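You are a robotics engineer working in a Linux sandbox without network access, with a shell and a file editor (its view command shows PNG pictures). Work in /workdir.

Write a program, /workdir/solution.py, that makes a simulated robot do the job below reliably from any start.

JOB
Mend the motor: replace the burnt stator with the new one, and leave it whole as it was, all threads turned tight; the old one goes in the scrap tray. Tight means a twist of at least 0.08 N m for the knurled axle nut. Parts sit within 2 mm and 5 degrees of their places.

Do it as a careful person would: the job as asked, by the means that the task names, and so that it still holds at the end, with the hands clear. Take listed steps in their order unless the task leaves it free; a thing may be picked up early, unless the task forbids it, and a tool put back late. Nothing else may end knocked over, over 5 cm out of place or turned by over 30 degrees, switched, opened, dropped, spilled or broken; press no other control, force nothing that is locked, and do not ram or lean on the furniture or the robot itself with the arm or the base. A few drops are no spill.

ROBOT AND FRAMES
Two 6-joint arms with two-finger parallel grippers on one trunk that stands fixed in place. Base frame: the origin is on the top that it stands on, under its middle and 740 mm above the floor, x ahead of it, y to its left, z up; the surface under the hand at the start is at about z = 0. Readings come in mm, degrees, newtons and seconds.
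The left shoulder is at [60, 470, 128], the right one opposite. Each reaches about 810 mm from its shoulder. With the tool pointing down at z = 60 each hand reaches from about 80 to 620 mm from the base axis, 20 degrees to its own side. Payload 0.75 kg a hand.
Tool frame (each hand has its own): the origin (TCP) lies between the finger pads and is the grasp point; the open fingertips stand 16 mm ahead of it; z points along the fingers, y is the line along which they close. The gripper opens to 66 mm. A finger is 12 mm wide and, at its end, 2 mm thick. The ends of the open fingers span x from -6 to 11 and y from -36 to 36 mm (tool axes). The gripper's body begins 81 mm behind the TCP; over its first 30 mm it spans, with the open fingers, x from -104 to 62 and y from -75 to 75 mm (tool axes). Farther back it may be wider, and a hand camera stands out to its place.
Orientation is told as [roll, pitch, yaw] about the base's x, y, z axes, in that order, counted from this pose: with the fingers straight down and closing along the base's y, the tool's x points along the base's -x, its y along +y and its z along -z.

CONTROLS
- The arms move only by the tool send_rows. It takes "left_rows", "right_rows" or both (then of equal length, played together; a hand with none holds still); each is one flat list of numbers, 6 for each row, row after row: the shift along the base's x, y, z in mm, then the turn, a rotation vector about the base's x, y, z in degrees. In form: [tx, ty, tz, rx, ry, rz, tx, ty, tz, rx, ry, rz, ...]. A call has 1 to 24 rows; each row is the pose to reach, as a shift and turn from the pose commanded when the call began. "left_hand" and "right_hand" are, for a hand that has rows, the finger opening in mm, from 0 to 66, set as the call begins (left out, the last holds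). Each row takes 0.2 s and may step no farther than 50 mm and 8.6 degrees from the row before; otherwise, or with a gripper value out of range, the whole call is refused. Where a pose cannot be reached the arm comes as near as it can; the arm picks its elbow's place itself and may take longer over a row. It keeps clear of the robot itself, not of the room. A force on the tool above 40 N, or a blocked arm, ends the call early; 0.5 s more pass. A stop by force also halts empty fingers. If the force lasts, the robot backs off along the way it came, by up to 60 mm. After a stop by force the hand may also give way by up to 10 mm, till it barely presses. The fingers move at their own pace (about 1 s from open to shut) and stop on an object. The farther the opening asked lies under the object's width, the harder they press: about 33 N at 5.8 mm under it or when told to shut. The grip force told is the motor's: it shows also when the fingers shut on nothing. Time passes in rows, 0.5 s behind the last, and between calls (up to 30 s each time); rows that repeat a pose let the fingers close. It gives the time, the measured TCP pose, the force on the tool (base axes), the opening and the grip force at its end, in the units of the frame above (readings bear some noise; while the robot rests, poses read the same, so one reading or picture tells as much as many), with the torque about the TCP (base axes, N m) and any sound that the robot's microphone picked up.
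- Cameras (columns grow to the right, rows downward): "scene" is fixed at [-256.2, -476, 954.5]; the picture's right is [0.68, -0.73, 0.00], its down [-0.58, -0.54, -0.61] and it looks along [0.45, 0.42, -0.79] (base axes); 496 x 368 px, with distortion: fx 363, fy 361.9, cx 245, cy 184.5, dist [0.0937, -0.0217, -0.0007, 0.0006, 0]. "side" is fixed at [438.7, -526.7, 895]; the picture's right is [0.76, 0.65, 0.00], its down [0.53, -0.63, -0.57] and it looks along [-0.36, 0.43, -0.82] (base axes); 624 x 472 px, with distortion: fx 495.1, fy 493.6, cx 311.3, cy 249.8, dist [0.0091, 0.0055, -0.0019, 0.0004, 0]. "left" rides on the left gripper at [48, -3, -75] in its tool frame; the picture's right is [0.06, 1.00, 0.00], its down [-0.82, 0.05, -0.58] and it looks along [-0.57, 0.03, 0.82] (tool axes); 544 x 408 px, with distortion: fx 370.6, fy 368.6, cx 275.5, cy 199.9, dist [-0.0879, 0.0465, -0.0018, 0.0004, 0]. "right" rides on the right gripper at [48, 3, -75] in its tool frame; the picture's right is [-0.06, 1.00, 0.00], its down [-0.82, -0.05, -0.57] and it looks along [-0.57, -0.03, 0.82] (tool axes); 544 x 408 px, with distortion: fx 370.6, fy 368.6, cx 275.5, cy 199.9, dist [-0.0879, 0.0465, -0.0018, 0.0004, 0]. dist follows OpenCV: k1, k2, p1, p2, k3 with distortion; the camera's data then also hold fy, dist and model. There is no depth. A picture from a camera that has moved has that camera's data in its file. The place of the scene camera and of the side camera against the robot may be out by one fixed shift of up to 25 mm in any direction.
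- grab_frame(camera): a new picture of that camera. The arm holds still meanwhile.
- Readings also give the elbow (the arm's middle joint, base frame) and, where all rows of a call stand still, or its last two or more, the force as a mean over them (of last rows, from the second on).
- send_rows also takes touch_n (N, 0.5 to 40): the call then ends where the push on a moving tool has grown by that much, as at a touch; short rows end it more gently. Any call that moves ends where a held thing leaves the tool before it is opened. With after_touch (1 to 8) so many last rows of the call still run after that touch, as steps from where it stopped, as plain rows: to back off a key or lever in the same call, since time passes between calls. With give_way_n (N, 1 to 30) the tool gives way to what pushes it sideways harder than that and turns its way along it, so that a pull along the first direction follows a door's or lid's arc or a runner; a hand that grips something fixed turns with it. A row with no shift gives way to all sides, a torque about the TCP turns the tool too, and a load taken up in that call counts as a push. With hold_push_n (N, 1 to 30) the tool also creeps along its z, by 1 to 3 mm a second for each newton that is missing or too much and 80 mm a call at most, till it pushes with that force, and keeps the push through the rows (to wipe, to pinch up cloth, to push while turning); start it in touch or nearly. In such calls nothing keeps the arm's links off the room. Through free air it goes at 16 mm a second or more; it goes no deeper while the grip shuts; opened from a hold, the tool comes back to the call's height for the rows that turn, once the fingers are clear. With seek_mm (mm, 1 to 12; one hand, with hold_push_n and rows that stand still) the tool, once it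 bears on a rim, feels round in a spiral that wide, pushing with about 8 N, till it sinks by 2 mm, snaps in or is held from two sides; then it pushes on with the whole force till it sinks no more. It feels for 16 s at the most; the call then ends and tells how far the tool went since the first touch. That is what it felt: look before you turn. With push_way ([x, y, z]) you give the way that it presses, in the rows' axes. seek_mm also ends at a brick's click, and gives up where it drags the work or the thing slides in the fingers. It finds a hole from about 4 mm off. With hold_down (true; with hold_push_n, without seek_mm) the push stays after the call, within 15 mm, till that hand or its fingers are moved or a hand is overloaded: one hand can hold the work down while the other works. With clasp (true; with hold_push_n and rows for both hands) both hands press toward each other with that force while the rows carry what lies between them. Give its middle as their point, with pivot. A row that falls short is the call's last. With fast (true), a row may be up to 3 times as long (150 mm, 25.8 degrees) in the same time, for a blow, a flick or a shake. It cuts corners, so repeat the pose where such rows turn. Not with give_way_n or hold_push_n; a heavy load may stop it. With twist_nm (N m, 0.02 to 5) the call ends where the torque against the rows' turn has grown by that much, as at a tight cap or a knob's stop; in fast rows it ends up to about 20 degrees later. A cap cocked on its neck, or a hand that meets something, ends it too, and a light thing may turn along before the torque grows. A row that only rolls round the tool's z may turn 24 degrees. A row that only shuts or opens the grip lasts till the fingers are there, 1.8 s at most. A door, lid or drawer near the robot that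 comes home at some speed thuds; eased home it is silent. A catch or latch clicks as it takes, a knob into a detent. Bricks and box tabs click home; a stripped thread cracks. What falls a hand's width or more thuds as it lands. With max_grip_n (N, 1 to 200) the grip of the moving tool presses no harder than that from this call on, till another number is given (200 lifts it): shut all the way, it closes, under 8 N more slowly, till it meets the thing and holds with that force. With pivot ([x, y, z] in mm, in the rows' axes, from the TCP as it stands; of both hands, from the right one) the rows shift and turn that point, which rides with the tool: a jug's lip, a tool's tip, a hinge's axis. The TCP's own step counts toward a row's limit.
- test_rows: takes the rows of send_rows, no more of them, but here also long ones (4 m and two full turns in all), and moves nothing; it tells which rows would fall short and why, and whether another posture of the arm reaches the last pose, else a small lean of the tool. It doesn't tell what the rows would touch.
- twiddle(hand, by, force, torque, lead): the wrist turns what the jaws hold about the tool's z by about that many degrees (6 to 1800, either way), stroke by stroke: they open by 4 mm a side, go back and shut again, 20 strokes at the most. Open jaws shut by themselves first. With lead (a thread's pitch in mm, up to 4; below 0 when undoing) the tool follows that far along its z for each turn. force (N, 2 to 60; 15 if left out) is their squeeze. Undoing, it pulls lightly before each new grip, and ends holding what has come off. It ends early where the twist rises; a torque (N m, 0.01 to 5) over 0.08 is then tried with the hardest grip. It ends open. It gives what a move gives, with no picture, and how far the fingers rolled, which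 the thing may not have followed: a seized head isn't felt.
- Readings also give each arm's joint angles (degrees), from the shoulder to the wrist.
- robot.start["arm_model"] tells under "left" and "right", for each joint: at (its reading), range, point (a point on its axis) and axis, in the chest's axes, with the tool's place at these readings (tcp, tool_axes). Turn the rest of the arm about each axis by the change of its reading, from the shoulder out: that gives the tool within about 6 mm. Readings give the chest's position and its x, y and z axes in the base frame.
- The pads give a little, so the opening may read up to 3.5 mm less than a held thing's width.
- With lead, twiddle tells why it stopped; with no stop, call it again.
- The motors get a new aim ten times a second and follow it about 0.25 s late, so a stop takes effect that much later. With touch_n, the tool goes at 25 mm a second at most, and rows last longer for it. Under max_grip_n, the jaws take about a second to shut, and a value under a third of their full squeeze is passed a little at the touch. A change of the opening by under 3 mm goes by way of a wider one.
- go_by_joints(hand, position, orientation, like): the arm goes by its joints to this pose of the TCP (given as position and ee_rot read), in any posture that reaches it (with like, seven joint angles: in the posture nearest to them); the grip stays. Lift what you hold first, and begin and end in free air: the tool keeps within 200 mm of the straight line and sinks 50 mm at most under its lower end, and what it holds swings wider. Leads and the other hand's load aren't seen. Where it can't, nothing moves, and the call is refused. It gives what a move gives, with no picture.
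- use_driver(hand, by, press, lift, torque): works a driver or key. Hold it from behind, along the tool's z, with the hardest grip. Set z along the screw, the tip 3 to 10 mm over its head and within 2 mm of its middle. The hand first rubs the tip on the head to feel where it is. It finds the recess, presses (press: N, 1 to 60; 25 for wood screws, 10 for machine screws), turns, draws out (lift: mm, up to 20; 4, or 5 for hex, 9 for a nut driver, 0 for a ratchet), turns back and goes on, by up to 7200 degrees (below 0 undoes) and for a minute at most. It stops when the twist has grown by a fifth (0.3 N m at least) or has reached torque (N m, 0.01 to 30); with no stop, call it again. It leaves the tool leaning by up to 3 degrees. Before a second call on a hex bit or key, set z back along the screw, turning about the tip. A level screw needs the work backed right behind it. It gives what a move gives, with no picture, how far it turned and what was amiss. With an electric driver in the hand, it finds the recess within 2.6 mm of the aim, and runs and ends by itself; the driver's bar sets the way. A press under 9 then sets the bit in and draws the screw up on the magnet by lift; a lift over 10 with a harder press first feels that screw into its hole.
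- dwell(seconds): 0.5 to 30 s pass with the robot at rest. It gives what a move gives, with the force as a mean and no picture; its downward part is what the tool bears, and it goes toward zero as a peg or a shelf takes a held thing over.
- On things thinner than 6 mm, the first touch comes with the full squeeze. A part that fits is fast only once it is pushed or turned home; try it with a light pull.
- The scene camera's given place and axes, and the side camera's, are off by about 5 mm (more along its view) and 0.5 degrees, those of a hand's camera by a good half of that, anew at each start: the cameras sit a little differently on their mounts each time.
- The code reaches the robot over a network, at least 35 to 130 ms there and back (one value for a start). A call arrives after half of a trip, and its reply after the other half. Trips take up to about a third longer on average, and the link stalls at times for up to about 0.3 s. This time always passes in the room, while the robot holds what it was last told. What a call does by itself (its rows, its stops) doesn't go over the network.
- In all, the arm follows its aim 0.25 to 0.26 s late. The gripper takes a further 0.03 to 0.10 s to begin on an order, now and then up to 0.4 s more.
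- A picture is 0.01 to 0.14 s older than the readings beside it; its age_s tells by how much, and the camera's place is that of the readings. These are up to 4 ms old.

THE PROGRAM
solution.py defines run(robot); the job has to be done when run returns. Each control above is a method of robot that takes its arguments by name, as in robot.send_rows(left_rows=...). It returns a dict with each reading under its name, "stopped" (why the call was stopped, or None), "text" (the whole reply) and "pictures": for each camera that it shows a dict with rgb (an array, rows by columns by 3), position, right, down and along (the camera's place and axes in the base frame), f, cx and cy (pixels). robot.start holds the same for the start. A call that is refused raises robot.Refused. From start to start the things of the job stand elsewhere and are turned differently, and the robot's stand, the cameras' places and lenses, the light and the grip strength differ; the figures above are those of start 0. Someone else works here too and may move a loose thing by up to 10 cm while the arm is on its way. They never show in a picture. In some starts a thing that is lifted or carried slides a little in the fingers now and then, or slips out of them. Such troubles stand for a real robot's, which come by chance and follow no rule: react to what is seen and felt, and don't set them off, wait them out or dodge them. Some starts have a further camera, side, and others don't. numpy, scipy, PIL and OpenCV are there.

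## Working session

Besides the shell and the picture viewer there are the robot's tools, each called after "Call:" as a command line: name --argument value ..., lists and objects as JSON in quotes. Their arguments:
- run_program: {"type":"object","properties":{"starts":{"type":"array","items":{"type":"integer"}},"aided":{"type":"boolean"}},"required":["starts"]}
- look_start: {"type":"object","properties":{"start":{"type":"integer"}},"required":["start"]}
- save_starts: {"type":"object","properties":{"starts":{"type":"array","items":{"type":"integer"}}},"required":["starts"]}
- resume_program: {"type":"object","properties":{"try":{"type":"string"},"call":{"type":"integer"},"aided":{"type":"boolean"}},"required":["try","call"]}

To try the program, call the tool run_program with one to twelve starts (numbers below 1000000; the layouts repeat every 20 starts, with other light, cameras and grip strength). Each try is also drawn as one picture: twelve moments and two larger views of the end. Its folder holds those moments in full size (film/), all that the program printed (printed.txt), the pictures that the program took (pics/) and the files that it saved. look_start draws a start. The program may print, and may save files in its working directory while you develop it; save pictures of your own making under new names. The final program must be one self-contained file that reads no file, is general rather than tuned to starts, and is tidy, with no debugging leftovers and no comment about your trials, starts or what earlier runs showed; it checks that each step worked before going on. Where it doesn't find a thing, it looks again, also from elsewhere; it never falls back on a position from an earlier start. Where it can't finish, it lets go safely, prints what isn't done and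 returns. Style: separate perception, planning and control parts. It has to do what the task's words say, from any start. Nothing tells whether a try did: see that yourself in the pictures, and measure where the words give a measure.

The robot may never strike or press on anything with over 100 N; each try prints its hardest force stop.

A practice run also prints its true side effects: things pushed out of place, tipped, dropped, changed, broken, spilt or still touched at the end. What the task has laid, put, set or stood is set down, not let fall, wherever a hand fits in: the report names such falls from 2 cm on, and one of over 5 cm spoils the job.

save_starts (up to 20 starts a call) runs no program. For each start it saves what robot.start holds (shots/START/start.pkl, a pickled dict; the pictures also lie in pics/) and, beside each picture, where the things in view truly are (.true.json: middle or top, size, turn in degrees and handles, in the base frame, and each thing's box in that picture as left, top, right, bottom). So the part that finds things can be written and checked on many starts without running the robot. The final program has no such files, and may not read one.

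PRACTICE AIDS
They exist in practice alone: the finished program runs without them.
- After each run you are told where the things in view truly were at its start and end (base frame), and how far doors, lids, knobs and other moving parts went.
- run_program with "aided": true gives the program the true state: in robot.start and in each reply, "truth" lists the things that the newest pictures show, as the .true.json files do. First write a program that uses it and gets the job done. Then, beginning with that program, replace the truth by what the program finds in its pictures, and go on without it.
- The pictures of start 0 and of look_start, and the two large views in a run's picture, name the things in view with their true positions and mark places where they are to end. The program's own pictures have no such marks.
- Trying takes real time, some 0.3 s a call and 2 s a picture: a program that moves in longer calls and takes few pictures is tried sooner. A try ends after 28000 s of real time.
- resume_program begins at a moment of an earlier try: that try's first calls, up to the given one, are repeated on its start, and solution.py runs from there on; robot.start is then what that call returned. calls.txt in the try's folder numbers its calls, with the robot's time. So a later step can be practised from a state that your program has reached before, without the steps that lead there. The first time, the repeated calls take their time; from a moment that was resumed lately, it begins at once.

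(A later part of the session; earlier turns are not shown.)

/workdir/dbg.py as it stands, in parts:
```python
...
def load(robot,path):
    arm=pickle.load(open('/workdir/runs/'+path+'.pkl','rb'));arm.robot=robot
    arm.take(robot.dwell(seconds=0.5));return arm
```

```bash
cd /workdir; cat src/c_parts.py src/d_ground.py
```

```text
# =============================================================================
# Perception: the motor's parts
# =============================================================================

def is_mat(c):
    return greenness(c) > 0.10


def is_not_mat(c):
    return greenness(c) < 0.08


def is_red(c):
    lead = c[..., 0] - np.maximum(c[..., 1], c[..., 2])
    return (lead > 0.2 * c[..., 0] + 5) & (np.abs(c[..., 1] - c[..., 2]) < 0.22 * lead + 5)


def is_purple(c):
    return (c[..., 2] > 1.35 * c[..., 1] + 5) & (c[..., 0] > 0.95 * c[..., 1])


def is_copper(c):
    return (c[..., 0] > 1.07 * c[..., 1] + 3) & (c[..., 1] > 1.1 * c[..., 2] + 2) & (c[..., 0] > 70)


def is_pale(c):
    return (greenness(c) < 0.07) & (c.min(-1) > 0.75 * c.max(-1)) & (c.mean(-1) > 75)


def is_soot(c):
    return (c.max(-1) < 55) & (c.min(-1) > 0.6 * c.max(-1) - 4)


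class Part:
    """A part as a turned shape about its own z, with the origin in the middle of its underside.

    seat: the height of its underside in the whole motor.
    entry: the height of its underside where it has to be centred to slide on.
    hold: how far above its underside the fingertips go.
    profile: (radius, height) of the circles that make up its outline.
    rings: (radius, height, way) of circles on its top; way is 1 where the part's colour
        lies inside the circle, -1 where it lies outside, and 0 where any edge will do.
    plain: whether it has its colour all along its outline.
    sure: the share of its edges that a picture has to show.
    """

    def __init__(self, name, colour, seat, entry, hold, profile, rings=(), plain=False, sure=0.5, blade=None):
        self.name, self.colour, self.seat, self.entry, self.hold = name, colour, seat, entry, hold
        self.profile, self.rings, self.blade = np.array(profile, float), rings, blade
        self.plain, self.sure = plain, sure
        self.radius = self.profile[:, 0].max()
        self.height = max(circle[1] for circle in list(profile) + list(rings))
        self.opening = 2 * self.radius + (14 if blade is None else 19)

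    def edges(self, view, pose):
        """Points of the part that show as edges, their normals in the picture, and
        whether the part's own colour must lie on their inner side."""
        around = np.array([heading(a) for a in np.arange(0, 360, 5)])
        skin = np.concatenate([around * r + UP * z for r, z in self.profile])
        ways = around[:, :2]
        points = [skin[np.argmax(view.project(pose.apply(skin)) @ ways.T, 0)]]
        normals, tinted = [ways], [np.full(len(ways), self.plain)]
        lines = [(around * r + UP * z, np.cross(UP, around), around * (way or 1), way != 0)
                 for r, z, way in self.rings]
        if self.blade is not None:
            clear = np.abs(points[0][:, 1]) > 0.7 * self.radius
            points, normals, tinted = [points[0][clear]], [ways[clear]], [tinted[0][clear]]
            lines += [line + (False,) for line in self.blade_lines()]
        for where, along, outward, tint in lines:
            points.append(where)
            normals.append(line_normals(view, pose.apply(where), along @ pose.R.T, outward @ pose.R.T)[1])
            tinted.append(np.full(len(where), tint))
        return np.concatenate(points), np.concatenate(normals), np.concatenate(tinted)

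    def blade_lines(self):
        reach = np.r_[np.arange(11, 50, 1.5), np.arange(50, 108, 4)]
        for column in (1, 3):
            line = np.c_[reach, np.interp(reach, *self.blade.T[[0, column]]), np.interp(reach, *self.blade.T[[0, column + 1]])]
            for flip in ([1, 1, 1], [-1, -1, 1]):
                yield line * flip, unit(np.gradient(line, axis=0)) * flip, np.sign(line * [0, 1, 0]) * flip

    def judge(self, tinted):
        def direction(inner, outer):
            change = outer - inner
            shape = (-1,) + (1,) * (change.ndim - 2)
            good = np.where(tinted.reshape(shape), self.colour(inner) & ~self.colour(outer),
                            np.linalg.norm(change, axis=-1) > 9)
            return unit(change) * good[..., None]
        return direction


# A blade's two edges: distance from the hub's axis, then side and height of each.
BLADE = np.array([[10, 4.4, 7.9, -5.1, 2.1], [20, 6.3, 8.5, -7.7, 1.7], [30, 9.4, 8.5, -10.8, 1.5],
                  [40, 11.1, 8.5, -12.4, 1.4], [55, 11.1, 7.7, -11.1, 2.2], [70, 9.9, 7.0, -8.9, 2.9],
                  [85, 7.9, 6.3, -6.6, 3.6], [100, 5.4, 5.7, -4.7, 4.0], [110, 2.9, 5.3, -3.3, 4.4]])

AXLE_TIP = 119.0
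BURNT = Part("burnt stator", is_soot, 66.0, 88, 7, [(15, 1), (15, 17), (14, 18.5)], plain=True, sure=0.25)
STATOR = Part("new stator", is_copper, 66.0, 88, 7, [(14.8, 1), (15, 17)],
              [(14.4, 17.3, 1), (8.6, 17.3, -1), (6.6, 17.7, 0)], sure=0.34)
BELL = Part("bell", is_purple, 66.4, 98, 9, [(18.45, 0), (18.45, 21.2), (17.7, 23.2)], [(7.9, 26, -1), (2.7, 26, 0)])
PROPELLER = Part("propeller", is_pale, 92.3, AXLE_TIP, 2, [(7.9, 0), (7.9, 10)], [(7.9, 10, 0), (2.7, 10, 0)],
                 blade=BLADE)
BEARING = Part("thrust bearing", is_red, 102.3, AXLE_TIP, 2, [(8.7, 0.3), (8.7, 7.3), (8, 8)], [(6, 8, -1)], plain=True)
NUT = Part("axle nut", is_not_mat, 110.6, AXLE_TIP, 3.2,
           [(8.7, 0), (8.7, 12), (7.9, 14), (7.8, 16), (6.7, 19), (5, 22), (3, 24), (0.5, 25)], sure=0.56)


def best_shift(view, part, pose, reach):
    """The shift of the part's picture, up to reach pixels, that puts most of its edges on edges."""
    points, normals, tinted = part.edges(view, pose)
    steps = np.arange(-reach, reach + 0.1, 1.5)
    shifts = np.stack(np.meshgrid(steps, steps), -1).reshape(-1, 2)
    pixels = view.project(pose.apply(points))[:, None] + shifts
    inner, outer = (view.colours(pixels + normals[:, None] * k) for k in (-2, 2))
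    strength = np.minimum(((outer - inner) * part.judge(tinted)(inner, outer)).sum(-1) / 30, 1)
    return shifts[np.argmax((strength * view.shows(pixels)).sum(0))]


def fit_part(view, part, guess, spread, search=6.0):
    """Fit a part's pose to its edges in a view, from a guess up to search mm off.

    spread is how far each of the pose's six numbers may stray.
    Returns the pose, the share of its visible edges that were found, and their count.
    """
    spread = np.maximum(np.array(spread, float), 1e-3)
    middle = guess.apply(UP * part.height / 2)
    shift = best_shift(view, part, guess, search * view.scale(middle))
    pixel, J = jacobian(lambda step: view.project(middle + step), np.zeros(3))
    x = np.r_[spread[:3] * np.linalg.pinv(J * spread[:3]).dot(shift), 0, 0, 0]
    centre = Pose(UP * part.height / 2)

    def pose_at(step):
        return (guess @ centre).nudged(step) @ centre.inverse()

    for reach in (6, 4, 3, 2):
        pose = pose_at(x)
        points, normals, tinted = part.edges(view, pose)
        pixels = view.project(pose.apply(points))
        found, edges = find_edges(view, pixels, normals, reach, part.judge(tinted), gap=2)
        if found.sum() < 12:
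            return guess, 0.0, 0

        def residuals(step):
            return ((view.project(pose_at(step).apply(points)) - edges) * normals).sum(1)[found]
        x, _, r = robust_fit(residuals, x, prior_of(*spread), max(reach / 2.2, 1.0), 1.0)
    good = np.count_nonzero(np.abs(r) < 1.0)
    return pose_at(x), good / max(np.count_nonzero(view.shows(pixels, 6)), 1), good


def fit_seated(view, part, stand, z, yaw):
    """A part that sits on the axle at about the height z, or None."""
    pose, share, count = fit_part(view, part, upright(stand.p + UP * z, yaw),
                                  [3, 3, 0, 0, 0, 10 * (part is PROPELLER)], search=4)
    return pose if share > part.sure and count >= 25 else None


def fit_standing(view, part, guess, search):
    """A part that stands on the table near a guess, or None."""
    if part is NUT:
        domes = [place * [1, 1, 0] + UP * guess.p[2] for place in likely_places(view, part, guess.p[2])]
        return next((upright(place) for place in domes if np.linalg.norm(place - guess.p) < search), None)
    pose, share, count = fit_part(view, part, guess, [6, 6, 0, 0, 0, 6 * (part is PROPELLER)], search)
    return pose if share > part.sure and count >= 25 else None


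def fit_held(view, part, tool, hold):
    """A held part's pose in the tool's frame, starting from the last one; None if unclear."""
    for search, spread in ((3, [1.5, 0.3, 1.2, 0.3, 3, 1]), (9, [5, 0.3, 5, 0.3, 12, 1])):
        pose, share, count = fit_part(view.seen_from(tool), part, hold, spread, search)
        if share > max(part.sure, 0.4) and count >= 25:
            return pose
    return None


def part_shadow(view, part, pose):
    """The pixels that a part covers."""
    mask = np.zeros(view.blocked.shape, np.uint8)
    shapes = [[heading(a) * (part.radius + 1.5) + UP * z for a in range(0, 360, 30) for z in (0, part.height)]]
    if part is PROPELLER:
        shapes += [[[x + dx, y, 5] for dx in (0, 19) for y in (-15, 15)] for x in range(-114, 114, 19)]
    for shape in shapes:
        cv2.fillConvexPoly(mask, cv2.convexHull(np.round(view.project(pose.apply(shape))).astype(np.int32)), 1)
    return mask > 0


# =============================================================================
# Perception: what lies where on the table
# =============================================================================

CELL = 3.0
TRAY = (120.0, 90.0, 24.0)


def grid(low, high, z=0.0):
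    x, y = np.meshgrid(np.arange(low[0], high[0], CELL), np.arange(low[1], high[1], CELL), indexing="ij")
    return np.dstack([x, y, np.full_like(x, z)])


def in_box(points, pose, length, width):
    local = np.abs(pose.inverse().apply(points))
    return (local[..., 0] <= length / 2) & (local[..., 1] <= width / 2)


def patches(view, colour, z):
    """The patches of a colour in a view, as their places on the level z and their areas."""
    mask = (colour(cv2.GaussianBlur(view.rgb, (0, 0), 0.8)) & ~view.blocked).astype(np.uint8)
    mask = cv2.morphologyEx(mask, cv2.MORPH_CLOSE, np.ones((5, 5), np.uint8))
    _, _, stats, centres = cv2.connectedComponentsWithStats(mask)
    large = np.flatnonzero(stats[1:, cv2.CC_STAT_AREA] >= 12) + 1
    places = view.on_level(centres[large], z) if len(large) else []
    return [(place, stats[k, cv2.CC_STAT_AREA] / view.scale(place) ** 2) for k, place in zip(large, places)]


def find_box(views, colour, size, z, near, reach, margin=3.0):
    """The best place for a box of a colour on the level z, within reach of a point.

    Returns its pose on the table and a score, which is 1 for a whole box seen clear of others.
    """
    extent = np.hypot(*size) / 2 + margin + 12
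    points = grid(near - reach - extent, near + reach + extent, z)
    total, count = 0.0, 0.0
    for view in views:
        pixels = view.project(points)
        shown = view.shows(pixels)
        total, count = total + shown * np.where(colour(view.colours(pixels)), 1, -1), count + shown
    evidence = (total / np.maximum(count, 1)).astype(np.float32)
    half = np.ceil(extent / CELL) * CELL
    window = grid((-half, -half), (half + 1, half + 1))
    allowed = np.linalg.norm((points - near)[..., :2], axis=-1) <= reach
    best = None, -1.0
    for yaw in np.arange(0, 180, 3):
        inside, gap, rim = (in_box(window, upright([0, 0, 0], yaw), size[0] + 2 * more, size[1] + 2 * more)
                            for more in (0, margin, margin + 10))
        kernel = (inside / inside.sum() - (rim & ~gap) / (rim & ~gap).sum()) / 2
        score = np.where(allowed, cv2.filter2D(evidence, -1, kernel, borderType=cv2.BORDER_CONSTANT), -1)
        if score.max() > best[1]:
            best = upright(points.reshape(-1, 3)[score.argmax()] * [1, 1, 0], yaw), float(score.max())
    return best


def find_stand(view):
    """The stand's pose and its score: a plate that lies under the purple bell."""
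    found = [find_box([view], is_not_mat, (2 * PLATE[0], 2 * PLATE[1]), 4, place, 35)
             for place, area in patches(view, is_purple, BELL.seat + 18) if 150 < area < 2500]
    return max(found, key=lambda match: match[1], default=(None, 0.0))


def find_tray(views, near, reach):
    return find_box(views, is_red, TRAY[:2], 18, near, reach)


def likely_places(view, part, level=0.0):
    """Places where a view shows a patch of the part's colour and size with mat around it.

    The mat tells the parts from their likenesses on the leaflet.
    """
    largest, least_mat = {NUT: (1.1, 0.6), BURNT: (2.6, 0.6)}.get(part, (2.6, 0.35))
    for place, area in patches(view, part.colour, level + 0.82 * part.height):
        if 0.2 < area / (np.pi * part.radius ** 2) < largest:
            ring = view.project(place + [heading(a) * (part.radius + 10) for a in range(0, 360, 10)])
            colours = view.colours(ring)[view.shows(ring)]
            if len(colours) >= 12 and np.mean(is_mat(colours)) > least_mat:
                yield place * [1, 1, 0] + UP * level


def find_standing(view, part, near):
    """The poses in which a view seems to show a part standing on the table."""
    if part is PROPELLER:
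        guess, score = find_box([view], is_pale, (190, 12), 6, near, 350, margin=12)
        guesses = [guess] if score > 0.4 else []
    else:
        guesses = [upright(place) for place in likely_places(view, part)]
    fits = [fit_standing(view, part, guess, 12 if part is PROPELLER else 5) for guess in guesses]
    return [pose for pose in fits if pose is not None]


class Ground:
    """A map of where the mat is bare."""

    LOW, HIGH = np.array([-150.0, -660.0]), np.array([600.0, 240.0])

    def __init__(self):
        self.points = grid(self.LOW, self.HIGH)
        self.bare = np.zeros(self.points.shape[:2], bool)

    def note(self, view):
        """Take in a view. Only steep rays mark a place as taken, since tall things hide much."""
        pixels = view.project(self.points)
        shown, mat = view.shows(pixels), is_mat(view.colours(pixels))
        steep = unit(view.pose.p - self.points)[..., 2] > 0.88
        self.bare = np.where(shown & (mat | steep), mat, self.bare)
```

```bash
cd /workdir; cat src/b_view.py; cat wrap.py calls.py sv.py fs.py ed.py; ls runs | tail -15
```

```text
# =============================================================================
# Perception: pictures and edges
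# =============================================================================

class View:
    """A picture with its lens, its camera's pose, and the arm's joints and opening at that time."""

    def __init__(self, picture, gain=1.0, q=None, opening=None):
        self.rgb = np.asarray(picture["rgb"], np.float32) * np.float32(gain)
        self.height, self.width = self.rgb.shape[:2]
        self.K = np.array([[picture["f"], 0, picture["cx"]],
                           [0, picture.get("fy", picture["f"]), picture["cy"]], [0, 0, 1.0]])
        self.dist = np.array(picture.get("dist", np.zeros(5)), float)
        axes = np.array([picture["right"], picture["down"], picture["along"]], float).T
        self.pose = Pose(picture["position"], nearest_rotation(axes))
        self.blocked = np.zeros((self.height, self.width), bool)
        self.q, self.opening = q, opening

    def project(self, points, pose=None):
        pose = pose or self.pose
        c = (np.asarray(points, float) - pose.p) @ pose.R
        depth = np.maximum(c[..., 2], 1.0)
        x, y = c[..., 0] / depth, c[..., 1] / depth
        r = np.minimum(x * x + y * y, 1.5)
        k1, k2, p1, p2, k3 = self.dist
        g = 1 + r * (k1 + r * (k2 + r * k3))
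        u = x * g + 2 * p1 * x * y + p2 * (r + 2 * x * x)
        v = y * g + 2 * p2 * x * y + p1 * (r + 2 * y * y)
        return np.stack([self.K[0, 0] * u + self.K[0, 2], self.K[1, 1] * v + self.K[1, 2]], -1)

    def rays(self, pixels):
        flat = cv2.undistortPoints(np.array(pixels, float).reshape(-1, 1, 2), self.K, self.dist)[:, 0]
        return np.c_[flat, np.ones(len(flat))] @ self.pose.R.T

    def on_level(self, pixels, z):
        rays = self.rays(pixels)
        return self.pose.p + rays * ((z - self.pose.p[2]) / np.minimum(rays[:, 2], -0.05))[:, None]

    def colours(self, pixels):
        where = [pixels[..., 1], pixels[..., 0]]
        return np.stack([map_coordinates(self.rgb[..., k], where, order=1, mode="nearest")
                         for k in range(3)], -1)

    def scale(self, point):
        """Pixels for a millimetre at this point."""
        return self.K[0, 0] / max((point - self.pose.p) @ self.pose.R[:, 2], 1.0)

    def seen_from(self, frame):
        """The same view, with the camera's pose told in another frame."""
        other = copy.copy(self)
        other.pose = frame.inverse() @ self.pose
        return other

    def shows(self, pixels, margin=2):
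        """Which pixels lie in the picture and are not behind the fingers."""
        u, v = np.round(pixels[..., 0]).astype(int), np.round(pixels[..., 1]).astype(int)
        inside = (u >= margin) & (u < self.width - margin) & (v >= margin) & (v < self.height - margin)
        return inside & ~self.blocked[np.clip(v, 0, self.height - 1), np.clip(u, 0, self.width - 1)]


def greenness(c):
    return (c[..., 1] - (c[..., 0] + c[..., 2]) / 2) / (c.mean(-1) + 10)


def gain_of(picture):
    """Colour gains that give the green mat in this picture its standard colour."""
    rgb = np.asarray(picture["rgb"], np.float32)
    mat = rgb[greenness(rgb) > 0.12]
    return np.array([118, 147, 122]) / np.median(mat, 0) if len(mat) > 2000 else np.ones(3)


def line_normals(view, points, along, outward, pose=None):
    """Pixels of points on model lines, and the lines' outward normals in the picture."""
    pixels = view.project(points, pose)
    tangent = unit(view.project(points + along * 0.5, pose) - pixels)
    normals = np.c_[tangent[:, 1], -tangent[:, 0]]
    side = ((view.project(points + outward * 0.5, pose) - pixels) * normals).sum(1)
    return pixels, normals * np.where(side < 0, -1, 1)[:, None]


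def find_edges(view, pixels, normals, reach, judge, gap=3):
    """Search along each normal for the strongest edge that judge(inner, outer) accepts.

    judge gets the colours at gap pixels on either side, and gives the colour
    direction in which the edge rises outward (zero to reject it).
    Returns which searches found an edge, and its place to a fraction of a pixel.
    """
    pad = 2 * gap
    steps = np.arange(-2 * reach - pad - 1, 2 * reach + pad + 2) / 2
    grid = pixels[:, None] + normals[:, None] * steps[None, :, None]
    sideways = np.c_[normals[:, 1], -normals[:, 0]][:, None]
    colours = sum(view.colours(grid + sideways * k) for k in (-0.8, 0, 0.8)) / 3
    n = len(steps)
    direction = judge(colours[:, :n - 2 * pad], colours[:, 2 * pad:])
    visible = view.shows(grid)
    direction = direction * (visible[:, :n - 2 * pad] & visible[:, 2 * pad:])[..., None]
    slope = np.zeros_like(colours)
    slope[:, 2:-2] = colours[:, 4:] - colours[:, :-4]
    before, here, after = ((slope[:, pad + k:n - pad + k] * direction).sum(-1) for k in (-1, 0, 1))
    nearness = 1 - 0.5 * (steps[pad:n - pad] / (reach + 1)) ** 2
    best = np.argmax(here * nearness * ((here >= before) & (here >= after)), 1)
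    a, b, c = (x[np.arange(len(pixels)), best] for x in (before, here, after))
    offset = steps[pad + best] + 0.25 * np.clip((a - c) / np.minimum(a - 2 * b + c, -1e-6), -1, 1)
    return (b > 5) & (b >= a) & (b >= c), pixels + normals * offset[:, None]


def robust_fit(residuals, x, prior, scale, noise):
    """Least squares that ignore outliers, with a prior about zero (its inverse covariance).

    scale is the residual that counts as an outlier, noise the one to be expected.
    """
    for _ in range(4):
        r, J = jacobian(residuals, x)
        weight = 1 / (1 + (r / scale) ** 2) ** 2 / noise ** 2
        information = J.T @ (J * weight[:, None]) + prior
        x = x - np.linalg.solve(information, J.T @ (weight * r) + prior @ x)
    return x, np.linalg.inv(information), residuals(x)


def prior_of(*spreads):
    return np.diag(1 / np.array(spreads, float) ** 2)


# =============================================================================
# Perception: the hand's own fingers
# =============================================================================

TIP_Z = 16.2                 # the fingertips, along the tool's z
TIP_X = (7.4, -2.2)          # their two corners, along the tool's x
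TIP = np.array([2.5, 0.0, TIP_Z])    # the point between them


def finger_lines(opening):
    """Points on the fingers' outline in the tool's frame, with tangents and outward ways."""
    rows = []
    for side in (-1, 1):
        y = opening / 2 - 0.19
        for x in np.linspace(TIP_X[0] - 1.4, TIP_X[1] + 1.4, 12):
            rows.append([[x, side * y, TIP_Z], [1, 0, 0], [0, -side, 0]])
        for s in np.linspace(1.5, 14, 16):
            rows.append([[TIP_X[0] + 0.209 * s, side * (y + 2.53 + 0.422 * s), TIP_Z - s],
                         [0.209, side * 0.422, -1], [1, 0, 0]])
        for s in np.linspace(1.5, 25, 16):
            rows.append([[TIP_X[1] - 0.353 * s, side * (y + 0.099 * s), TIP_Z - s],
                         [-0.353, side * 0.099, -1], [0, -side, 0]])
    return np.array(rows, float).transpose(1, 0, 2)


def finger_edge(inner, outer):
    return ((inner.mean(-1) < 65) & (outer.mean(-1) > inner.mean(-1) + 35))[..., None] * np.full(3, 1 / 3)


def fit_mount(views, nominal):
    """The camera's true pose in the tool's frame, from the fingers' outline; None if unclear.

    The views have the same opening, so pooling them leaves dark fingers on a bright ground.
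    """
    view = copy.copy(views[0])
    view.rgb = np.percentile([other.rgb for other in views], 70, axis=0)
    view.blocked = np.zeros_like(view.blocked)
    lines = finger_lines(np.mean([other.opening for other in views]))
    normals = line_normals(view, *lines, pose=nominal)[1]
    shifts = np.mgrid[-12:12.1:1, -12:12.1:1, -12:12.1:2].reshape(3, -1).T
    pixels = view.project(lines[0] - shifts[:, None], nominal)
    inner, outer = (view.colours(pixels + normals * k) for k in (-4, 4))
    x = shifts[np.argmax(finger_edge(inner, outer).sum((1, 2)) - 0.1 * np.linalg.norm(shifts, axis=1))]
    for reach in (8, 5, 3, 3):
        pixels, normals = line_normals(view, *lines, pose=nominal.moved(x))
        found, edges = find_edges(view, pixels, normals, reach, finger_edge, gap=4)

        def residuals(shift):
            return ((view.project(lines[0], nominal.moved(shift)) - edges) * normals).sum(1)[found]
        x, _, r = robust_fit(residuals, x, prior_of(5, 5, 5), max(reach / 2.5, 0.6), 0.5)
    return nominal.moved(x) if np.count_nonzero(np.abs(r) < 0.8) >= 60 else None


def finger_shadow(view, tool, opening):
    """The part of a hand camera's picture that the fingers may hide."""
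    mask = np.zeros(view.blocked.shape, np.uint8)
    for side in (-1, 1):
        y = opening / 2 - 0.3
        near, far = TIP_X
        corners = [[far, y, TIP_Z], [near, y, TIP_Z], [near, y + 2.6, TIP_Z],
                   [near + 0.22 * 45, y + 2.6 + 0.42 * 45, TIP_Z - 45]]
        low = [far - 0.353 * 50, y + 0.099 * 50, TIP_Z - 50]
        outline = view.project(tool.apply(np.array(corners + [low]) * [1, side, 1]))
        edge = view.width if outline[3, 0] > outline[1, 0] else 0
        rim = [[edge, outline[3, 1] - 25], [edge, view.height], [outline[4, 0], view.height]]
        cv2.fillPoly(mask, [np.round(np.r_[outline[:4], rim, outline[4:]]).astype(np.int32)], 1)
    return cv2.dilate(mask, np.ones((3, 3), np.uint8)) > 0


# =============================================================================
# Perception: the stand, and where the hand truly is
# =============================================================================

PLATE = (85.0, 55.0, 6.0)    # half length, half width and thickness of the stand's plate


def plate_lines(eye):
    """Points on the plate's outline as seen from eye (stand frame), with tangents and normals."""
    rows = []
    for axis in (0, 1):
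        for side in (-1, 1):
            outward, along = np.eye(3)[axis] * side, np.eye(3)[1 - axis]
            z = 0.5 if eye @ outward > PLATE[axis] else PLATE[2] - 0.5
            for s in np.arange(4 - PLATE[1 - axis], PLATE[1 - axis] - 3.9, 2.0):
                rows.append([outward * PLATE[axis] + along * s + UP * z, along, outward])
    return np.array(rows).transpose(1, 0, 2)


def plate_edge(inner, outer):
    mat, plate = greenness(outer), greenness(inner)
    return ((mat > 0.10) & (plate < 0.08) & (mat - plate > 0.08))[..., None] * np.array([0, 1.0, 0])


class Calibration:
    """Kalman filter for the errors of one arm's readings and the place of the stand."""

    OFFSETS, SAG, STAND = slice(0, 6), slice(6, 8), slice(8, 11)
    HAND, CAMERA, REST = slice(11, 14), slice(14, 16), slice(16, 22)
    # Spreads of: the joints' offsets, the sag of shoulder and elbow, the stand's x, y and yaw,
    # the fingers' shift from the wrist's axis, the camera's tilt on its mount, and a small
    # remainder in the tool's pose that is forgotten as the arm travels.
    SPREAD = np.array([0.7, 2, 2, 2, 2, 2, 1, 1, 40, 40, 6, 0.6, 0.4, 0.7, 0.35, 0.35,
                       0.6, 0.6, 0.8, 0.17, 0.17, 0.2])

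    def __init__(self, chain):
        self.chain = chain
        self.mount = None
        self.state = np.zeros(len(self.SPREAD))
        self.covariance = np.diag(self.SPREAD ** 2)
        self.last_q = None

    def stand(self, state=None):
        x, y, yaw = (self.state if state is None else state)[self.STAND]
        return upright([x, y, 0], yaw)

    def tool(self, q, state=None):
        """The tool's true pose at these joint readings."""
        state = self.state if state is None else state
        lever = -np.degrees(self.chain.solve(q)[1][2]) / 300
        sag = np.r_[0, state[self.SAG] * lever[1:3], 0, 0, 0]
        return self.chain.forward(q + state[self.OFFSETS] + sag).nudged(state[self.REST]) @ Pose(state[self.HAND])

    def eye(self, state=None):
        """The camera's pose in the tool's frame. A tilt leaves the fingertips where they are seen."""
        tilt = turn(np.r_[(self.state if state is None else state)[self.CAMERA], 0])
        return Pose(TIP - tilt @ TIP, tilt) @ self.mount

    def travel(self, q):
        if self.last_q is not None:
            keep = np.exp(-np.linalg.norm(q - self.last_q) / 60 - 0.01)
            fade = np.ones(len(self.state))
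            fade[self.REST] = keep
            self.state = self.state * fade
            self.covariance = self.covariance * np.outer(fade, fade) + np.diag(self.SPREAD ** 2 * (1 - fade ** 2))
        self.last_q = q

    def camera(self, view, state):
        """The pose of a view's camera in the stand's frame."""
        return self.stand(state).inverse() @ self.tool(view.q, state) @ self.eye(state)

    def place(self, view):
        """Give a hand camera's view its true pose, and mark what the fingers hide."""
        tool = self.tool(view.q)
        view.pose = tool @ self.eye()
        view.blocked = finger_shadow(view, tool, view.opening)

    def use_plate(self, view):
        """Correct the state by the plate's outline in a view; False if it was not seen."""
        self.travel(view.q)
        self.place(view)
        guess = self.camera(view, self.state)
        _, H = jacobian(lambda state: guess.step_to(self.camera(view, state)), self.state)
        prior = np.linalg.inv(H @ self.covariance @ H.T)
        spread = np.sqrt(np.linalg.inv(prior).diagonal().max())
        x, seen = np.zeros(6), False
        for reach in (24, 14, 8, 4, 2) if spread > 4 else (7, 4, 2):
            view.pose = guess.nudged(x)
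            lines = plate_lines(view.pose.p)
            pixels, normals = line_normals(view, *lines)
            found, edges = find_edges(view, pixels, normals, reach, plate_edge, gap=4)
            if found.sum() < 15:
                break

            def residuals(step):
                return ((view.project(lines[0], guess.nudged(step)) - edges) * normals).sum(1)[found]
            x, posterior, r = robust_fit(residuals, x, prior, max(reach / 2.5, 0.7), 0.6)
        else:
            seen = np.mean(np.abs(r) < 0.6) > 0.6
        if seen:
            gain = self.covariance @ H.T @ prior
            self.state = self.state + gain @ x
            self.covariance = self.covariance - gain @ (np.linalg.inv(prior) - posterior) @ gain.T
        self.place(view)
        return seen

    def use_axle(self, view, point):
        """Correct the state by a point on the motor's axis, as found in a view."""
        pixel, J = jacobian(view.project, point)
        noise = J @ np.diag([0.3, 0.3, 0.6]) ** 2 @ J.T
        expected, H = jacobian(lambda state: view.project(UP * point[2], self.camera(view, state)), self.state)
        weight = np.linalg.inv(H @ self.covariance @ H.T + noise)
        if (pixel - expected) @ weight @ (pixel - expected) > 25:
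            return False
        gain = self.covariance @ H.T @ weight
        self.state = self.state + gain @ (pixel - expected)
        self.covariance = self.covariance - gain @ H @ self.covariance
        self.place(view)
        return True
"""dev wrapper: logs calls, pictures and truth"""
import sys; sys.path.insert(0,'/workdir')
import re,pickle,numpy as np,lib,traceback,time,copy
from lib import *
np.set_printoptions(linewidth=200,suppress=True,precision=1)
KEY={'new':STATOR,'purple':BELL,'long':PROPELLER,'red':BEARING,'knurl':NUT,'burnt':BURNT}
class Rec:
    def __init__(s,robot):
        s.robot=robot;s.start=robot.start;s.Refused=robot.Refused;s.log=[];s.job=None;s.n=0;s.t=robot.start['time_s'];s.truth=None;s.views=[];s.axle=None;s.out=open('steps.txt','w',buffering=1)
    def stack(s):
        return '/'.join(f.name for f in traceback.extract_stack() if f.filename.endswith('lib.py') and f.name not in('run','carry_out','play','remove','install','__init__'))
    def __getattr__(s,name):
        def f(**k):
            r=getattr(s.robot,name)(**k);s.n+=1;s.t=r.get('time_s',s.t)
            if r.get('truth') is not None and name=='grab_frame': s.truth=r['truth']
            extra=r['text'].split('1.0]]')[-1].strip().replace('\n',' | ') if name!='grab_frame' else ''
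            j=s.job;held=j.held.name[:6] if j and j.held else ''
            extra=re.sub(r'stops so far: \d+, the hardest at \d+ N','',extra).strip(' |')
            if r.get('stopped') or (extra and name!='grab_frame' and 'truth' not in extra[:12]):
                m='  ! %d %.0f %s %s %s'%(s.n,s.t,s.stack(),held,extra[:110]);print(m);s.out.write(m+'\n')
            s.log.append(dict(n=s.n,name=name,where=s.stack(),held=held,reply={a:b for a,b in r.items() if a not in('pictures','truth')},args=k,
               tip=(j.calibration.tool(j.arm.chain.inverse(Pose(r['right_position'],tool_axes(*r['right_ee_rot'])),np.array(r['right_joint angles'])[Chain.JOINTS])).apply(TIP) if j and name=='send_rows' else None),stand=j.stand.p if j else None))
            return r
        return f
def tp(rec,part):
    for t in rec.truth or []:
        if 'centre' in t and KEY.get(t['name'].split()[0].replace('knurled','knurl')) is part: return t
def hook(rec):
    oi=Job.__init__
    def init(s,r): oi(s,r);rec.job=s
    Job.__init__=init
    ol=Arm.look
    def look(s):
        v=ol(s);j=rec.job
        rec.views.append(dict(n=rec.n,tag='%d %s'%(rec.n,rec.stack()),view=v,truth=rec.truth,held=j.held and j.held.name,hold0=j.hold,job=j))
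        return v
    Arm.look=look
    oc=Cell.look
    def clook(s,landmark=None):
        v=oc(s,landmark);L=rec.views[-1];L.update(hold=s.hold if s.held else None,tool=s.arm.tool,stand=s.stand,state=s.calibration.state.copy(),eye=s.calibration.eye(),loose={k.name:p for k,p in s.loose.items()})
        for t in rec.truth or []:
            if t['name'][:5] in('purpl','knurl','burnt') and 'centre' in t and t['centre'][2]>60 and rec.axle is None: rec.axle=np.array(t['centre'])*[1,1,0]
        if s.held and tp(rec,s.held) and rec.axle is not None:
            t=tp(rec,s.held);P=s.arm.tool@s.hold;L['err']=P.apply(UP*s.held.height/2)-(s.stand.p-rec.axle)-t['centre'];L['tilt']=(P.lean,t['tilt'])
        return v
    Cell.look=clook
    for cls,name in((Cell,'survey'),(Cell,'search'),(Handler,'recover'),(Handler,'take_off'),(Handler,'pick_up'),(Handler,'park'),(Handler,'scrap'),(Handler,'put_on'),(Job,'unscrew'),(Job,'screw_on'),(Arm,'lower')):
        def mk(f,name):
            def g(s,*a,**k):
                r=f(s,*a,**k);j=rec.job
                msg='%s %s n%d t%.0f'%(name,a[0].name if a and isinstance(a[0],Part) else '',rec.n,rec.t)
                if name=='lower': msg='   lower rest %.1f off %s F %s'%(r,s.tool.step_to(a[0])[:2],s.force)
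                elif j.held: L=rec.views[-1];msg+=' hold %s lean %.1f err %s tilt %s w %.1f'%(j.hold.p,j.hold.lean,L.get('err'),np.array(L.get('tilt',0)),j.arm.opening)
                rec.out.write(msg+'\n')
                if name!='lower': rec.states[rec.n]=snapshot(j)
                return r
            return g
        setattr(cls,name,mk(getattr(cls,name),name))
    rec.states={}
def snapshot(j):
    a=j.arm;keep=a.robot,j.robot;a.robot=j.robot=None
    class P(pickle.Pickler):
        def persistent_id(s,o): return o.name if isinstance(o,Part) else None
    import io;b=io.BytesIO();P(b).dump(j);a.robot,j.robot=keep;return b.getvalue()
def restore(b):
    import io
    class U(pickle.Unpickler):
        def persistent_load(s,n): return {p.name:p for p in KEY.values()}[n]
    return U(io.BytesIO(b)).load()
def main(robot,body=None):
    rec=Rec(robot);hook(rec);t0=time.process_time()
    try: (body or lib.run)(rec)
    finally:
        for L in rec.views:
            L.pop('job',None);L['view'].rgb=np.clip(L['view'].rgb,0,255).astype(np.uint8)
        pickle.dump(rec.views,open('log.pkl','wb'));pickle.dump(rec.log,open('calls.pkl','wb'));pickle.dump(rec.states,open('states.pkl','wb'))
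        print('END n%d t%.0f pics %d cpu %.0f'%(rec.n,rec.t,len(rec.views),time.process_time()-t0))
def resume(rec,run,n):
    j=restore(pickle.load(open('/workdir/runs/%s/states.pkl'%run,'rb'))[n]);j.robot=j.arm.robot=rec;rec.job=j;rec.n=n;return j
import sys,pickle,numpy as np,glob
from lib import *
np.set_printoptions(linewidth=200,suppress=True,precision=1,floatmode='fixed')
run=glob.glob('runs/'+sys.argv[1]+'*')[0];a,b=int(sys.argv[2]),int(sys.argv[3]);pat=sys.argv[4] if len(sys.argv)>4 else ''
import re
for c in pickle.load(open(run+'/calls.pkl','rb')):
    if a<=c['n']<=b and re.search(pat,c['where']):
        r=c['reply']
        if c['tip'] is None: print(c['n'],c['where'],c['name']);continue
        print(c['n'],'%.0f'%r['time_s'],'/'.join(c['where'].split('/')[-2:]),c['held'],c['tip']-c['stand'],'y%.0f'%r['right_ee_rot'][2],'w',r['right_grip_width'],'g',r['right_grip_force'],'F',np.array(r['right_force']).round().astype(int),'T',r['right_torque'][2],r.get('stopped') or '')
import sys,pickle,cv2,numpy as np,re
sys.path.insert(0,'/workdir')
import lib
def sheet(ims,cols,out):
    h=max(i.shape[0] for i in ims);w=max(i.shape[1] for i in ims)
    S=np.zeros((h*((len(ims)-1)//cols+1),w*cols,3),np.uint8)
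    for k,i in enumerate(ims): S[k//cols*h:k//cols*h+i.shape[0],k%cols*w:k%cols*w+i.shape[1]]=i
    cv2.imwrite(out,S[...,::-1])
def label(im,t):
    im=np.ascontiguousarray(im);cv2.putText(im,t,(4,14),0,.5,(255,255,0),1);return im
if __name__=='__main__':
    run,pat,cols,sc=sys.argv[1:5];sc=float(sc)
    crop=[int(x) for x in sys.argv[5].split(',')] if len(sys.argv)>5 else None
    L=pickle.load(open('runs/'+run+'/log.pkl','rb'));ims=[]
    for k,l in enumerate(L):
        if re.search(pat,'%d:%s'%(k,l['tag'])):
            im=l['view'].rgb.astype(np.uint8)
            if crop: im=im[crop[1]:crop[3],crop[0]:crop[2]]
            ims.append(label(cv2.resize(im,None,fx=sc,fy=sc,interpolation=cv2.INTER_CUBIC if sc>1 else cv2.INTER_AREA),'%d %s'%(k,l['tag'])))
    sheet(ims,int(cols),'v/a.png')
"""fit scores over logged views, started from the truth"""
import pickle,numpy as np,cv2,glob,sys,collections
from lib import *
import wrap as W
def logs(pat):
    for run in sorted(glob.glob('runs/'+pat)):
        try: L=pickle.load(open(run+'/log.pkl','rb'))
        except Exception: continue
        for l in L: l['view'].rgb=l['view'].rgb.astype(np.float32)
        yield run,L
def truth(l,part):
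    for t in l['truth'] or []:
        if 'centre' in t and W.KEY.get(t['name'].split()[0].replace('knurled','knurl')) is part: return t
def axle(L):
    for l in L:
        t=truth(l,BELL)
        if t: return np.array(t['centre'])*[1,1,0]
from sv import sheet,label
def zoom(v,part,pose,size=300,text='',draw=True):
    c=v.project(pose.apply(UP*part.height/2));r=v.scale(pose.p)*(part.radius+9);k=size/(2*r)
    M=np.array([[k,0,size/2-k*c[0]],[0,k,size/2-k*c[1]]])
    im=cv2.warpAffine(np.clip(v.rgb*1.3,0,255).astype(np.uint8),M,(size,size),flags=cv2.INTER_CUBIC)
    if draw:
        points,normals,tinted=part.edges(v,pose);pix=v.project(pose.apply(points))
        found,edges=find_edges(v,pix,normals,2,part.judge(tinted),gap=2)
        good=found&(np.abs(((pix-edges)*normals).sum(1))<1)
        for u,g in zip(pix,good): cv2.circle(im,tuple(np.round(u*k+M[:,2]).astype(int)),1,(0,255,255) if g else (255,0,255),-1)
    return label(im,text)
def sub(p,old,new):
    p='/workdir/src/'+p;s=open(p).read();assert s.count(old)==1,(p,old,s.count(old));open(p,'w').write(s.replace(old,new))
def between(p,a,b,new):
    p='/workdir/src/'+p;s=open(p).read();assert s.count(a)==1,(a,s.count(a));i=s.index(a);j=s.index(b,i+1) if b else len(s);open(p,'w').write(s[:i]+new+s[j:])
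024_start43
024_start44
024_start45
025_start44
025_start46
025_start47
025_start48
025_start49
025_start50
025_start51
025_start52
025_start53
025_start54
025_start55
025_start56
```

```bash
cd /workdir; cat runs/025_start47/steps.txt | cut -c1-200 | tail -30; ls runs/025_start47; echo; cat runs/025_start52/steps.txt | cut -c1-200 | tail -12
```

```text
survey  n37 t48
unscrew  n149 t217 hold [ 0.   0.  21.1] lean 1.8 err [-0.   0.2 -0.7] tilt [1.5 1. ] w 16.3
   lower rest 1.4 off [-1.1  0. ] F [-2.9  0.8 10.5]
park  n164 t236
   lower rest -4.6 off [-0.1  0.5] F [-1.4 -3.8  2.7]
take_off thrust bearing n177 t252 hold [ 2.9 -0.  13.4] lean 0.2 err [ 0.5  0.3 -1.8] tilt [1.2 1. ] w 17.1
   lower rest 2.4 off [-1.6 -0.3] F [-2.4 -0.8  8.9]
park  n192 t271
   lower rest -2.4 off [-0.4 -0.1] F [1.9 1.6 5.3]
take_off propeller n205 t290 hold [ 2.4 -0.1 15.2] lean 0.1 err [-0.4  0.7 -1.9] tilt [0.7 1. ] w 15.2
   lower rest -0.5 off [-1.1 -0.9] F [ 1.9  3.4 12.1]
park  n222 t309
   lower rest -1.5 off [0.9 2. ] F [0.1 2.9 5.5]
search bell n255 t351
recover bell n255 t351
   lower rest -1.0 off [0.6 0.8] F [-0.1  3.1  4.3]
search bell n287 t392
recover bell n287 t392
   lower rest 0.2 off [-0.9  0.6] F [2.  1.6 5.8]
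search bell n319 t432
recover bell n319 t432
   lower rest -2.0 off [-0.4  0.4] F [-1.2 -0.8  3.6]
search bell n351 t472
recover bell n351 t472
calls.pkl
calls.txt
film
film.png
log.pkl
pics
printed.txt
solution.py
states.pkl
steps.txt

park  n202 t286
   lower rest 0.2 off [-0.1 -0.2] F [0.6 2.6 3.7]
take_off thrust bearing n216 t303 hold [ 2.7 -0.1 18.1] lean 0.8 err [-0.   0.  -1.7] tilt [0.9 0. ] w 16.8
   lower rest 0.8 off [-0.4 -0.6] F [ 1.1 -0.5 13.6]
park  n231 t320
   lower rest -1.5 off [-1.   1.7] F [ 4.2 19.6  1.8]
take_off propeller n244 t337 hold [ 0.5 -0.1 16.8] lean 0.6 err [-0.1  0.8 -1.7] tilt [0.5 1. ] w 14.8
   lower rest -0.2 off [-1.6 -0.8] F [ 0.1 -1.6  5. ]
park  n260 t356
   lower rest -2.8 off [1.1 2.6] F [ -1.6 -11.9   0.7]
   lower rest -1.3 off [ 0.  -0.9] F [-1.7 -2.1  4.1]
park  n288 t393
```

```bash
cd /workdir; python calls.py 025_start47 222 240; python calls.py 025_start47 256 270; echo; python calls.py 025_start52 260 330; cat runs/025_start52/printed.txt
```

```text
222 persist/park/look/look grab_frame
223 311 take_off/grip  [ 115.0 -236.8   26.1] y104 w 50.7 g 0.1 F [ 2  0 -4] T -0.03 
224 313 move/move  [ 116.0 -235.1  164.9] y104 w 50.7 g 0.0 F [ 0  1 -7] T 0.0 
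225 316 move/move  [ -0.3  -0.3 160.3] y89 w 50.7 g 0.0 F [ -3 -15  -6] T 0.04 
226 317 move/move  [  0.7  -0.6 132.3] y88 w 50.7 g 0.0 F [ 4 14  4] T 0.03 
227 persist/take_off/look/look grab_frame
228 319 move/move  [-1.1 -1.2 93.6] y89 w 50.7 g 0.1 F [1 4 4] T -0.02 
229 persist/take_off/look/look grab_frame
230 320 glide/move  [-0.2 -1.1 85.2] y88 w 50.7 g 0.1 F [0 3 5] T -0.03 
231 321 glide/move  [-0.7 -1.7 76.9] y88 w 50.7 g 0.1 F [0 3 4] T 0.0 
232 322 lower/creep  [-1.0 -2.1 73.9] y89 w 50.7 g 0.1 F [0 3 6] T 0.01 
233 324 close_on/grip  [ 0.0 -2.7 72.1] y89 w 30.1 g 31.2 F [ 0 -3  4] T -0.01 
234 326 recover/grip  [-0.3 -2.7 70.7] y89 w 51.0 g 0.1 F [1 6 4] T 0.01 
235 328 sweep/grip  [-0.4 -2.7 70.4] y89 w 66.0 g 0.1 F [0 1 2] T -0.01 
236 331 move/move  [ -0.5  -1.0 248.9] y89 w 66.0 g 0.0 F [ -5 -18 -11] T 0.01 
237 332 move/move  [  1.3 -33.9 251.8] y89 w 66.0 g 0.1 F [ 4 17  9] T -0.02 
238 332 move/move  [ -0.4 -35.7 254.1] y89 w 66.0 g 0.1 F [ 5 17  8] T 0.01 
239 persist/recover/search/sweep/look grab_frame
240 334 move/move  [ -0.8 -34.5 297.4] y89 w 66.0 g 0.0 F [ -4 -18 -13] T 0.0 
256 353 take_off/grip  [  89.8 -178.9  286.1] y99 w 50.9 g 0.1 F [3 5 1] T -0.02 
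257 356 move/move  [  4.1  -3.4 161.0] y88 w 50.9 g 0.1 F [ -3 -15  -5] T 0.02 
258 357 move/move  [ -0.8   1.6 133.0] y89 w 50.9 g 0.0 F [1 3 5] T -0.01 
259 persist/take_off/look/look grab_frame
260 359 move/move  [-0.9  0.2 96.3] y89 w 50.9 g 0.0 F [-1  3  6] T -0.02 
261 persist/take_off/look/look grab_frame
262 360 glide/move  [-1.2 -0.7 87.3] y88 w 50.9 g 0.1 F [1 3 6] T -0.01 
263 360 glide/move  [-0.2 -0.1 79.1] y88 w 50.9 g 0.0 F [2 3 6] T 0.01 
264 361 lower/creep  [-0.7 -0.8 74.4] y88 w 50.9 g 0.0 F [0 3 4] T 0.0 
265 364 close_on/grip  [-0.2 -0.9 74.2] y89 w 30.2 g 31.1 F [0 4 9] T 0.02 
266 366 recover/grip  [-0.3 -1.4 74.4] y89 w 51.0 g 0.1 F [-1 -4 -2] T -0.05 
267 369 sweep/grip  [-0.3 -1.6 74.6] y89 w 66.0 g 0.0 F [ 0 -4 -2] T -0.03 
268 371 move/move  [  0.0   0.4 250.9] y89 w 66.0 g 0.1 F [ -5 -18 -11] T -0.04 
269 372 move/move  [  0.9 -32.0 251.9] y89 w 66.0 g 0.1 F [ 3 17  8] T -0.02 
270 373 move/move  [ -0.1 -34.3 253.7] y89 w 66.0 g 0.1 F [ 5 18  9] T 0.0 

260 persist/park/look/look grab_frame
261 358 take_off/grip  [ 187.6 -287.1   23.2] y91 w 50.9 g 0.0 F [ 0  1 -5] T -0.03 
262 360 move/move  [ 186.7 -286.4  163.7] y91 w 50.9 g 0.0 F [ 0  0 -7] T 0.03 
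263 363 move/move  [  0.1   1.2 159.1] y91 w 50.9 g 0.0 F [ -4 -21  -8] T 0.02 
264 364 move/move  [ -0.9   1.4 124.6] y91 w 50.9 g 0.0 F [ 4 24  4] T -0.02 
265 persist/take_off/look/look grab_frame
266 366 move/move  [ 0.3 -0.5 98.7] y91 w 50.9 g 0.1 F [ 4 22  2] T -0.04 
267 persist/take_off/look/look grab_frame
268 367 glide/move  [ 0.5 -1.8 90.5] y92 w 50.9 g 0.1 F [2 5 5] T -0.05 
269 368 glide/move  [ 0.1 -2.4 80.2] y91 w 50.9 g 0.1 F [1 3 4] T -0.01 
270 368 lower/creep  [-1.2 -2.8 72.6] y91 w 50.9 g 0.0 F [ -2 -12   1] T 0.0 
271 371 close_on/grip  [-0.6 -3.0 70.8] y91 w 36.3 g 31.1 F [ 0 -4  3] T 0.01 
272 375 rise/move bell [ -1.9  -3.5 131.9] y91 w 36.3 g 31.2 F [ -2 -14  -5] T -0.01 
273 376 rise/move bell [ -3.0  -5.3 132.5] y91 w 36.3 g 31.4 F [ -4 -21  -7] T 0.02 
274 377 rise/move bell [ -3.5  -6.8 132.0] y91 w 36.3 g 31.4 F [ -3 -20  -7] T -0.01 
275 378 move/move bell [ -3.8  -7.4 157.5] y91 w 36.3 g 31.4 F [ -5 -23  -8] T -0.01 
276 381 move/move bell [ -31.4 -181.4  166.3] y76 w 36.3 g 30.7 F [ 1 12  3] T 0.04 
277 381 move/move bell [ -29.7 -184.2  161.2] y76 w 36.3 g 31.4 F [ 2 13  4] T -0.05 
278 withdraw/park/look/look grab_frame
279 384 move/move bell [ -21.0 -158.1   35.0] y76 w 36.3 g 30.8 F [1 2 4] T -0.07 
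280 withdraw/park/set_down/look/look grab_frame
281 385 glide/move bell [ -22.9 -159.1   17.8] y76 w 36.3 g 31.2 F [1 2 5] T -0.05 
282 386 glide/move bell [ -23.0 -157.8    9.2] y76 w 36.3 g 30.6 F [-3 -8  1] T 0.02 
283 386 lower/creep bell [ -22.3 -154.3    4.0] y76 w 36.3 g 31.1 F [-3 -8  3] T -0.03 
284 387 lower/creep bell [ -22.0 -153.8    3.8] y77 w 36.3 g 30.7 F [ -4 -11  14] T 0.05 
285 388 lower/ease bell [ -22.0 -153.6    3.7] y77 w 36.6 g 31.5 F [-2 -2  4] T 0.01 
286 391 release/grip  [ -22.1 -154.1    3.8] y77 w 50.5 g 0.0 F [ 0 -3  0] T 0.02 
287 393 rise/move  [ -22.1 -154.9   38.8] y77 w 50.5 g 0.1 F [ 0  0 -8] T 0.03 
288 withdraw/park/look/look grab_frame
289 394 withdraw/grip  [ -21.5 -154.4   39.9] y77 w 50.5 g 0.1 F [ 0  3 -5] T 0.02 
290 399 rise/move  [ -20.9 -154.6  163.5] y77 w 50.5 g 0.1 F [ 0  0 -8] T 0.01 
291 401 move/move  [ -19.3 -233.6  230.9] y92 w 50.5 g 0.0 F [ 3 12  4] T -0.03 
stopped: the bell does not come free
not done: take the motor apart; scrap the burnt stator; fit the new stator; put the motor together; tighten the axle nut
END n291 t401 pics 33 cpu 14
```

```bash
cd /workdir; python sv.py 025_start47 'take_off|recover' 4 0.7; python - <<'E'
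import pickle
L=pickle.load(open('runs/025_start47/log.pkl','rb'))
for k,l in enumerate(L):
    t=[t for t in l['truth'] or [] if t['name'].startswith('purple')]
    if k>20: print(k,l['tag'],t and (t[0].get('centre'),t[0].get('tilt')))
E
```

```text
21 192 persist/park/look ([158.0, -20.0, 80.0], 0)
22 197 persist/take_off/look ([158.0, -20.0, 80.0], 0)
23 199 persist/take_off/look ([158.0, -20.0, 80.0], 0)
24 205 persist/take_off/draw_up/look ([158.0, -21.0, 118.0], 0)
25 209 persist/park/look ([174.0, -110.0, 29.0], 146)
26 212 persist/park/set_down/look ([174.0, -110.0, 29.0], 146)
27 222 persist/park/look ([174.0, -110.0, 29.0], 146)
28 227 persist/take_off/look ([174.0, -110.0, 29.0], 146)
29 229 persist/take_off/look ([174.0, -110.0, 29.0], 146)
30 239 persist/recover/search/sweep ([174.0, -110.0, 29.0], 146)
31 243 persist/recover/search/sweep ([174.0, -110.0, 29.0], 146)
32 246 persist/recover/search/sweep ([174.0, -110.0, 29.0], 146)
33 249 persist/recover/search/sweep ([174.0, -110.0, 29.0], 146)
34 252 persist/recover/search/sweep ([174.0, -110.0, 29.0], 146)
35 255 persist/recover/search/sweep ([174.0, -110.0, 29.0], 146)
36 259 persist/take_off/look ([174.0, -110.0, 29.0], 146)
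37 261 persist/take_off/look ([174.0, -110.0, 29.0], 146)
38 271 persist/recover/search/sweep ([174.0, -110.0, 29.0], 146)
39 275 persist/recover/search/sweep ([174.0, -110.0, 29.0], 146)
40 278 persist/recover/search/sweep ([174.0, -110.0, 29.0], 146)
41 281 persist/recover/search/sweep ([174.0, -110.0, 29.0], 146)
42 284 persist/recover/search/sweep ([174.0, -110.0, 29.0], 146)
43 287 persist/recover/search/sweep ([174.0, -110.0, 29.0], 146)
44 291 persist/take_off/look ([174.0, -110.0, 29.0], 146)
45 293 persist/take_off/look ([174.0, -110.0, 29.0], 146)
46 303 persist/recover/search/sweep ([174.0, -110.0, 29.0], 146)
47 307 persist/recover/search/sweep ([174.0, -110.0, 29.0], 146)
48 310 persist/recover/search/sweep ([174.0, -110.0, 29.0], 146)
49 313 persist/recover/search/sweep ([174.0, -110.0, 29.0], 146)
50 316 persist/recover/search/sweep ([174.0, -110.0, 29.0], 146)
51 319 persist/recover/search/sweep ([174.0, -110.0, 29.0], 146)
52 323 persist/take_off/look ([174.0, -110.0, 29.0], 146)
53 325 persist/take_off/look ([174.0, -110.0, 29.0], 146)
54 335 persist/recover/search/sweep ([174.0, -110.0, 29.0], 146)
55 339 persist/recover/search/sweep ([174.0, -110.0, 29.0], 146)
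56 342 persist/recover/search/sweep ([174.0, -110.0, 29.0], 146)
57 345 persist/recover/search/sweep ([174.0, -110.0, 29.0], 146)
58 348 persist/recover/search/sweep ([174.0, -110.0, 29.0], 146)
59 351 persist/recover/search/sweep ([174.0, -110.0, 29.0], 146)
```

```bash
cd /workdir; python calls.py 025_start47 197 209; python sv.py 025_start47 '^(23|24|25|28|30|31):' 3 1.0
```

```text
197 persist/take_off/look/look grab_frame
198 282 move/move  [ -1.2  -1.2 104.7] y89 w 34.9 g 0.1 F [-1  3  5] T -0.01 
199 persist/take_off/look/look grab_frame
200 283 glide/move  [ 0.1 -2.1 96.0] y88 w 34.9 g 0.1 F [1 2 5] T 0.05 
201 284 lower/creep  [ 0.4  0.0 91.9] y88 w 34.9 g 0.0 F [2 2 5] T 0.03 
202 286 close_on/grip  [ 0.0  0.4 90.1] y88 w 15.2 g 31.3 F [0 3 8] T -0.01 
203 289 rise/move propel [ -0.1   0.2 126.1] y88 w 15.2 g 30.5 F [ 0 -1 -8] T 0.03 
204 290 rise/move propel [ -0.5  -0.4 127.9] y88 w 15.2 g 31.2 F [-1 -1 -8] T 0.02 
205 persist/take_off/draw_up/look/look grab_frame
206 291 move/move propel [ -0.2   0.3 159.1] y88 w 15.2 g 30.8 F [ 0 -1 -7] T 0.02 
207 294 move/move propel [ 118.1 -268.0  169.8] y104 w 14.8 g 31.3 F [9 8 2] T 0.01 
208 295 move/move propel [ 118.7 -270.1  163.8] y104 w 14.8 g 31.3 F [0 2 5] T 0.03 
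209 persist/park/look/look grab_frame
```

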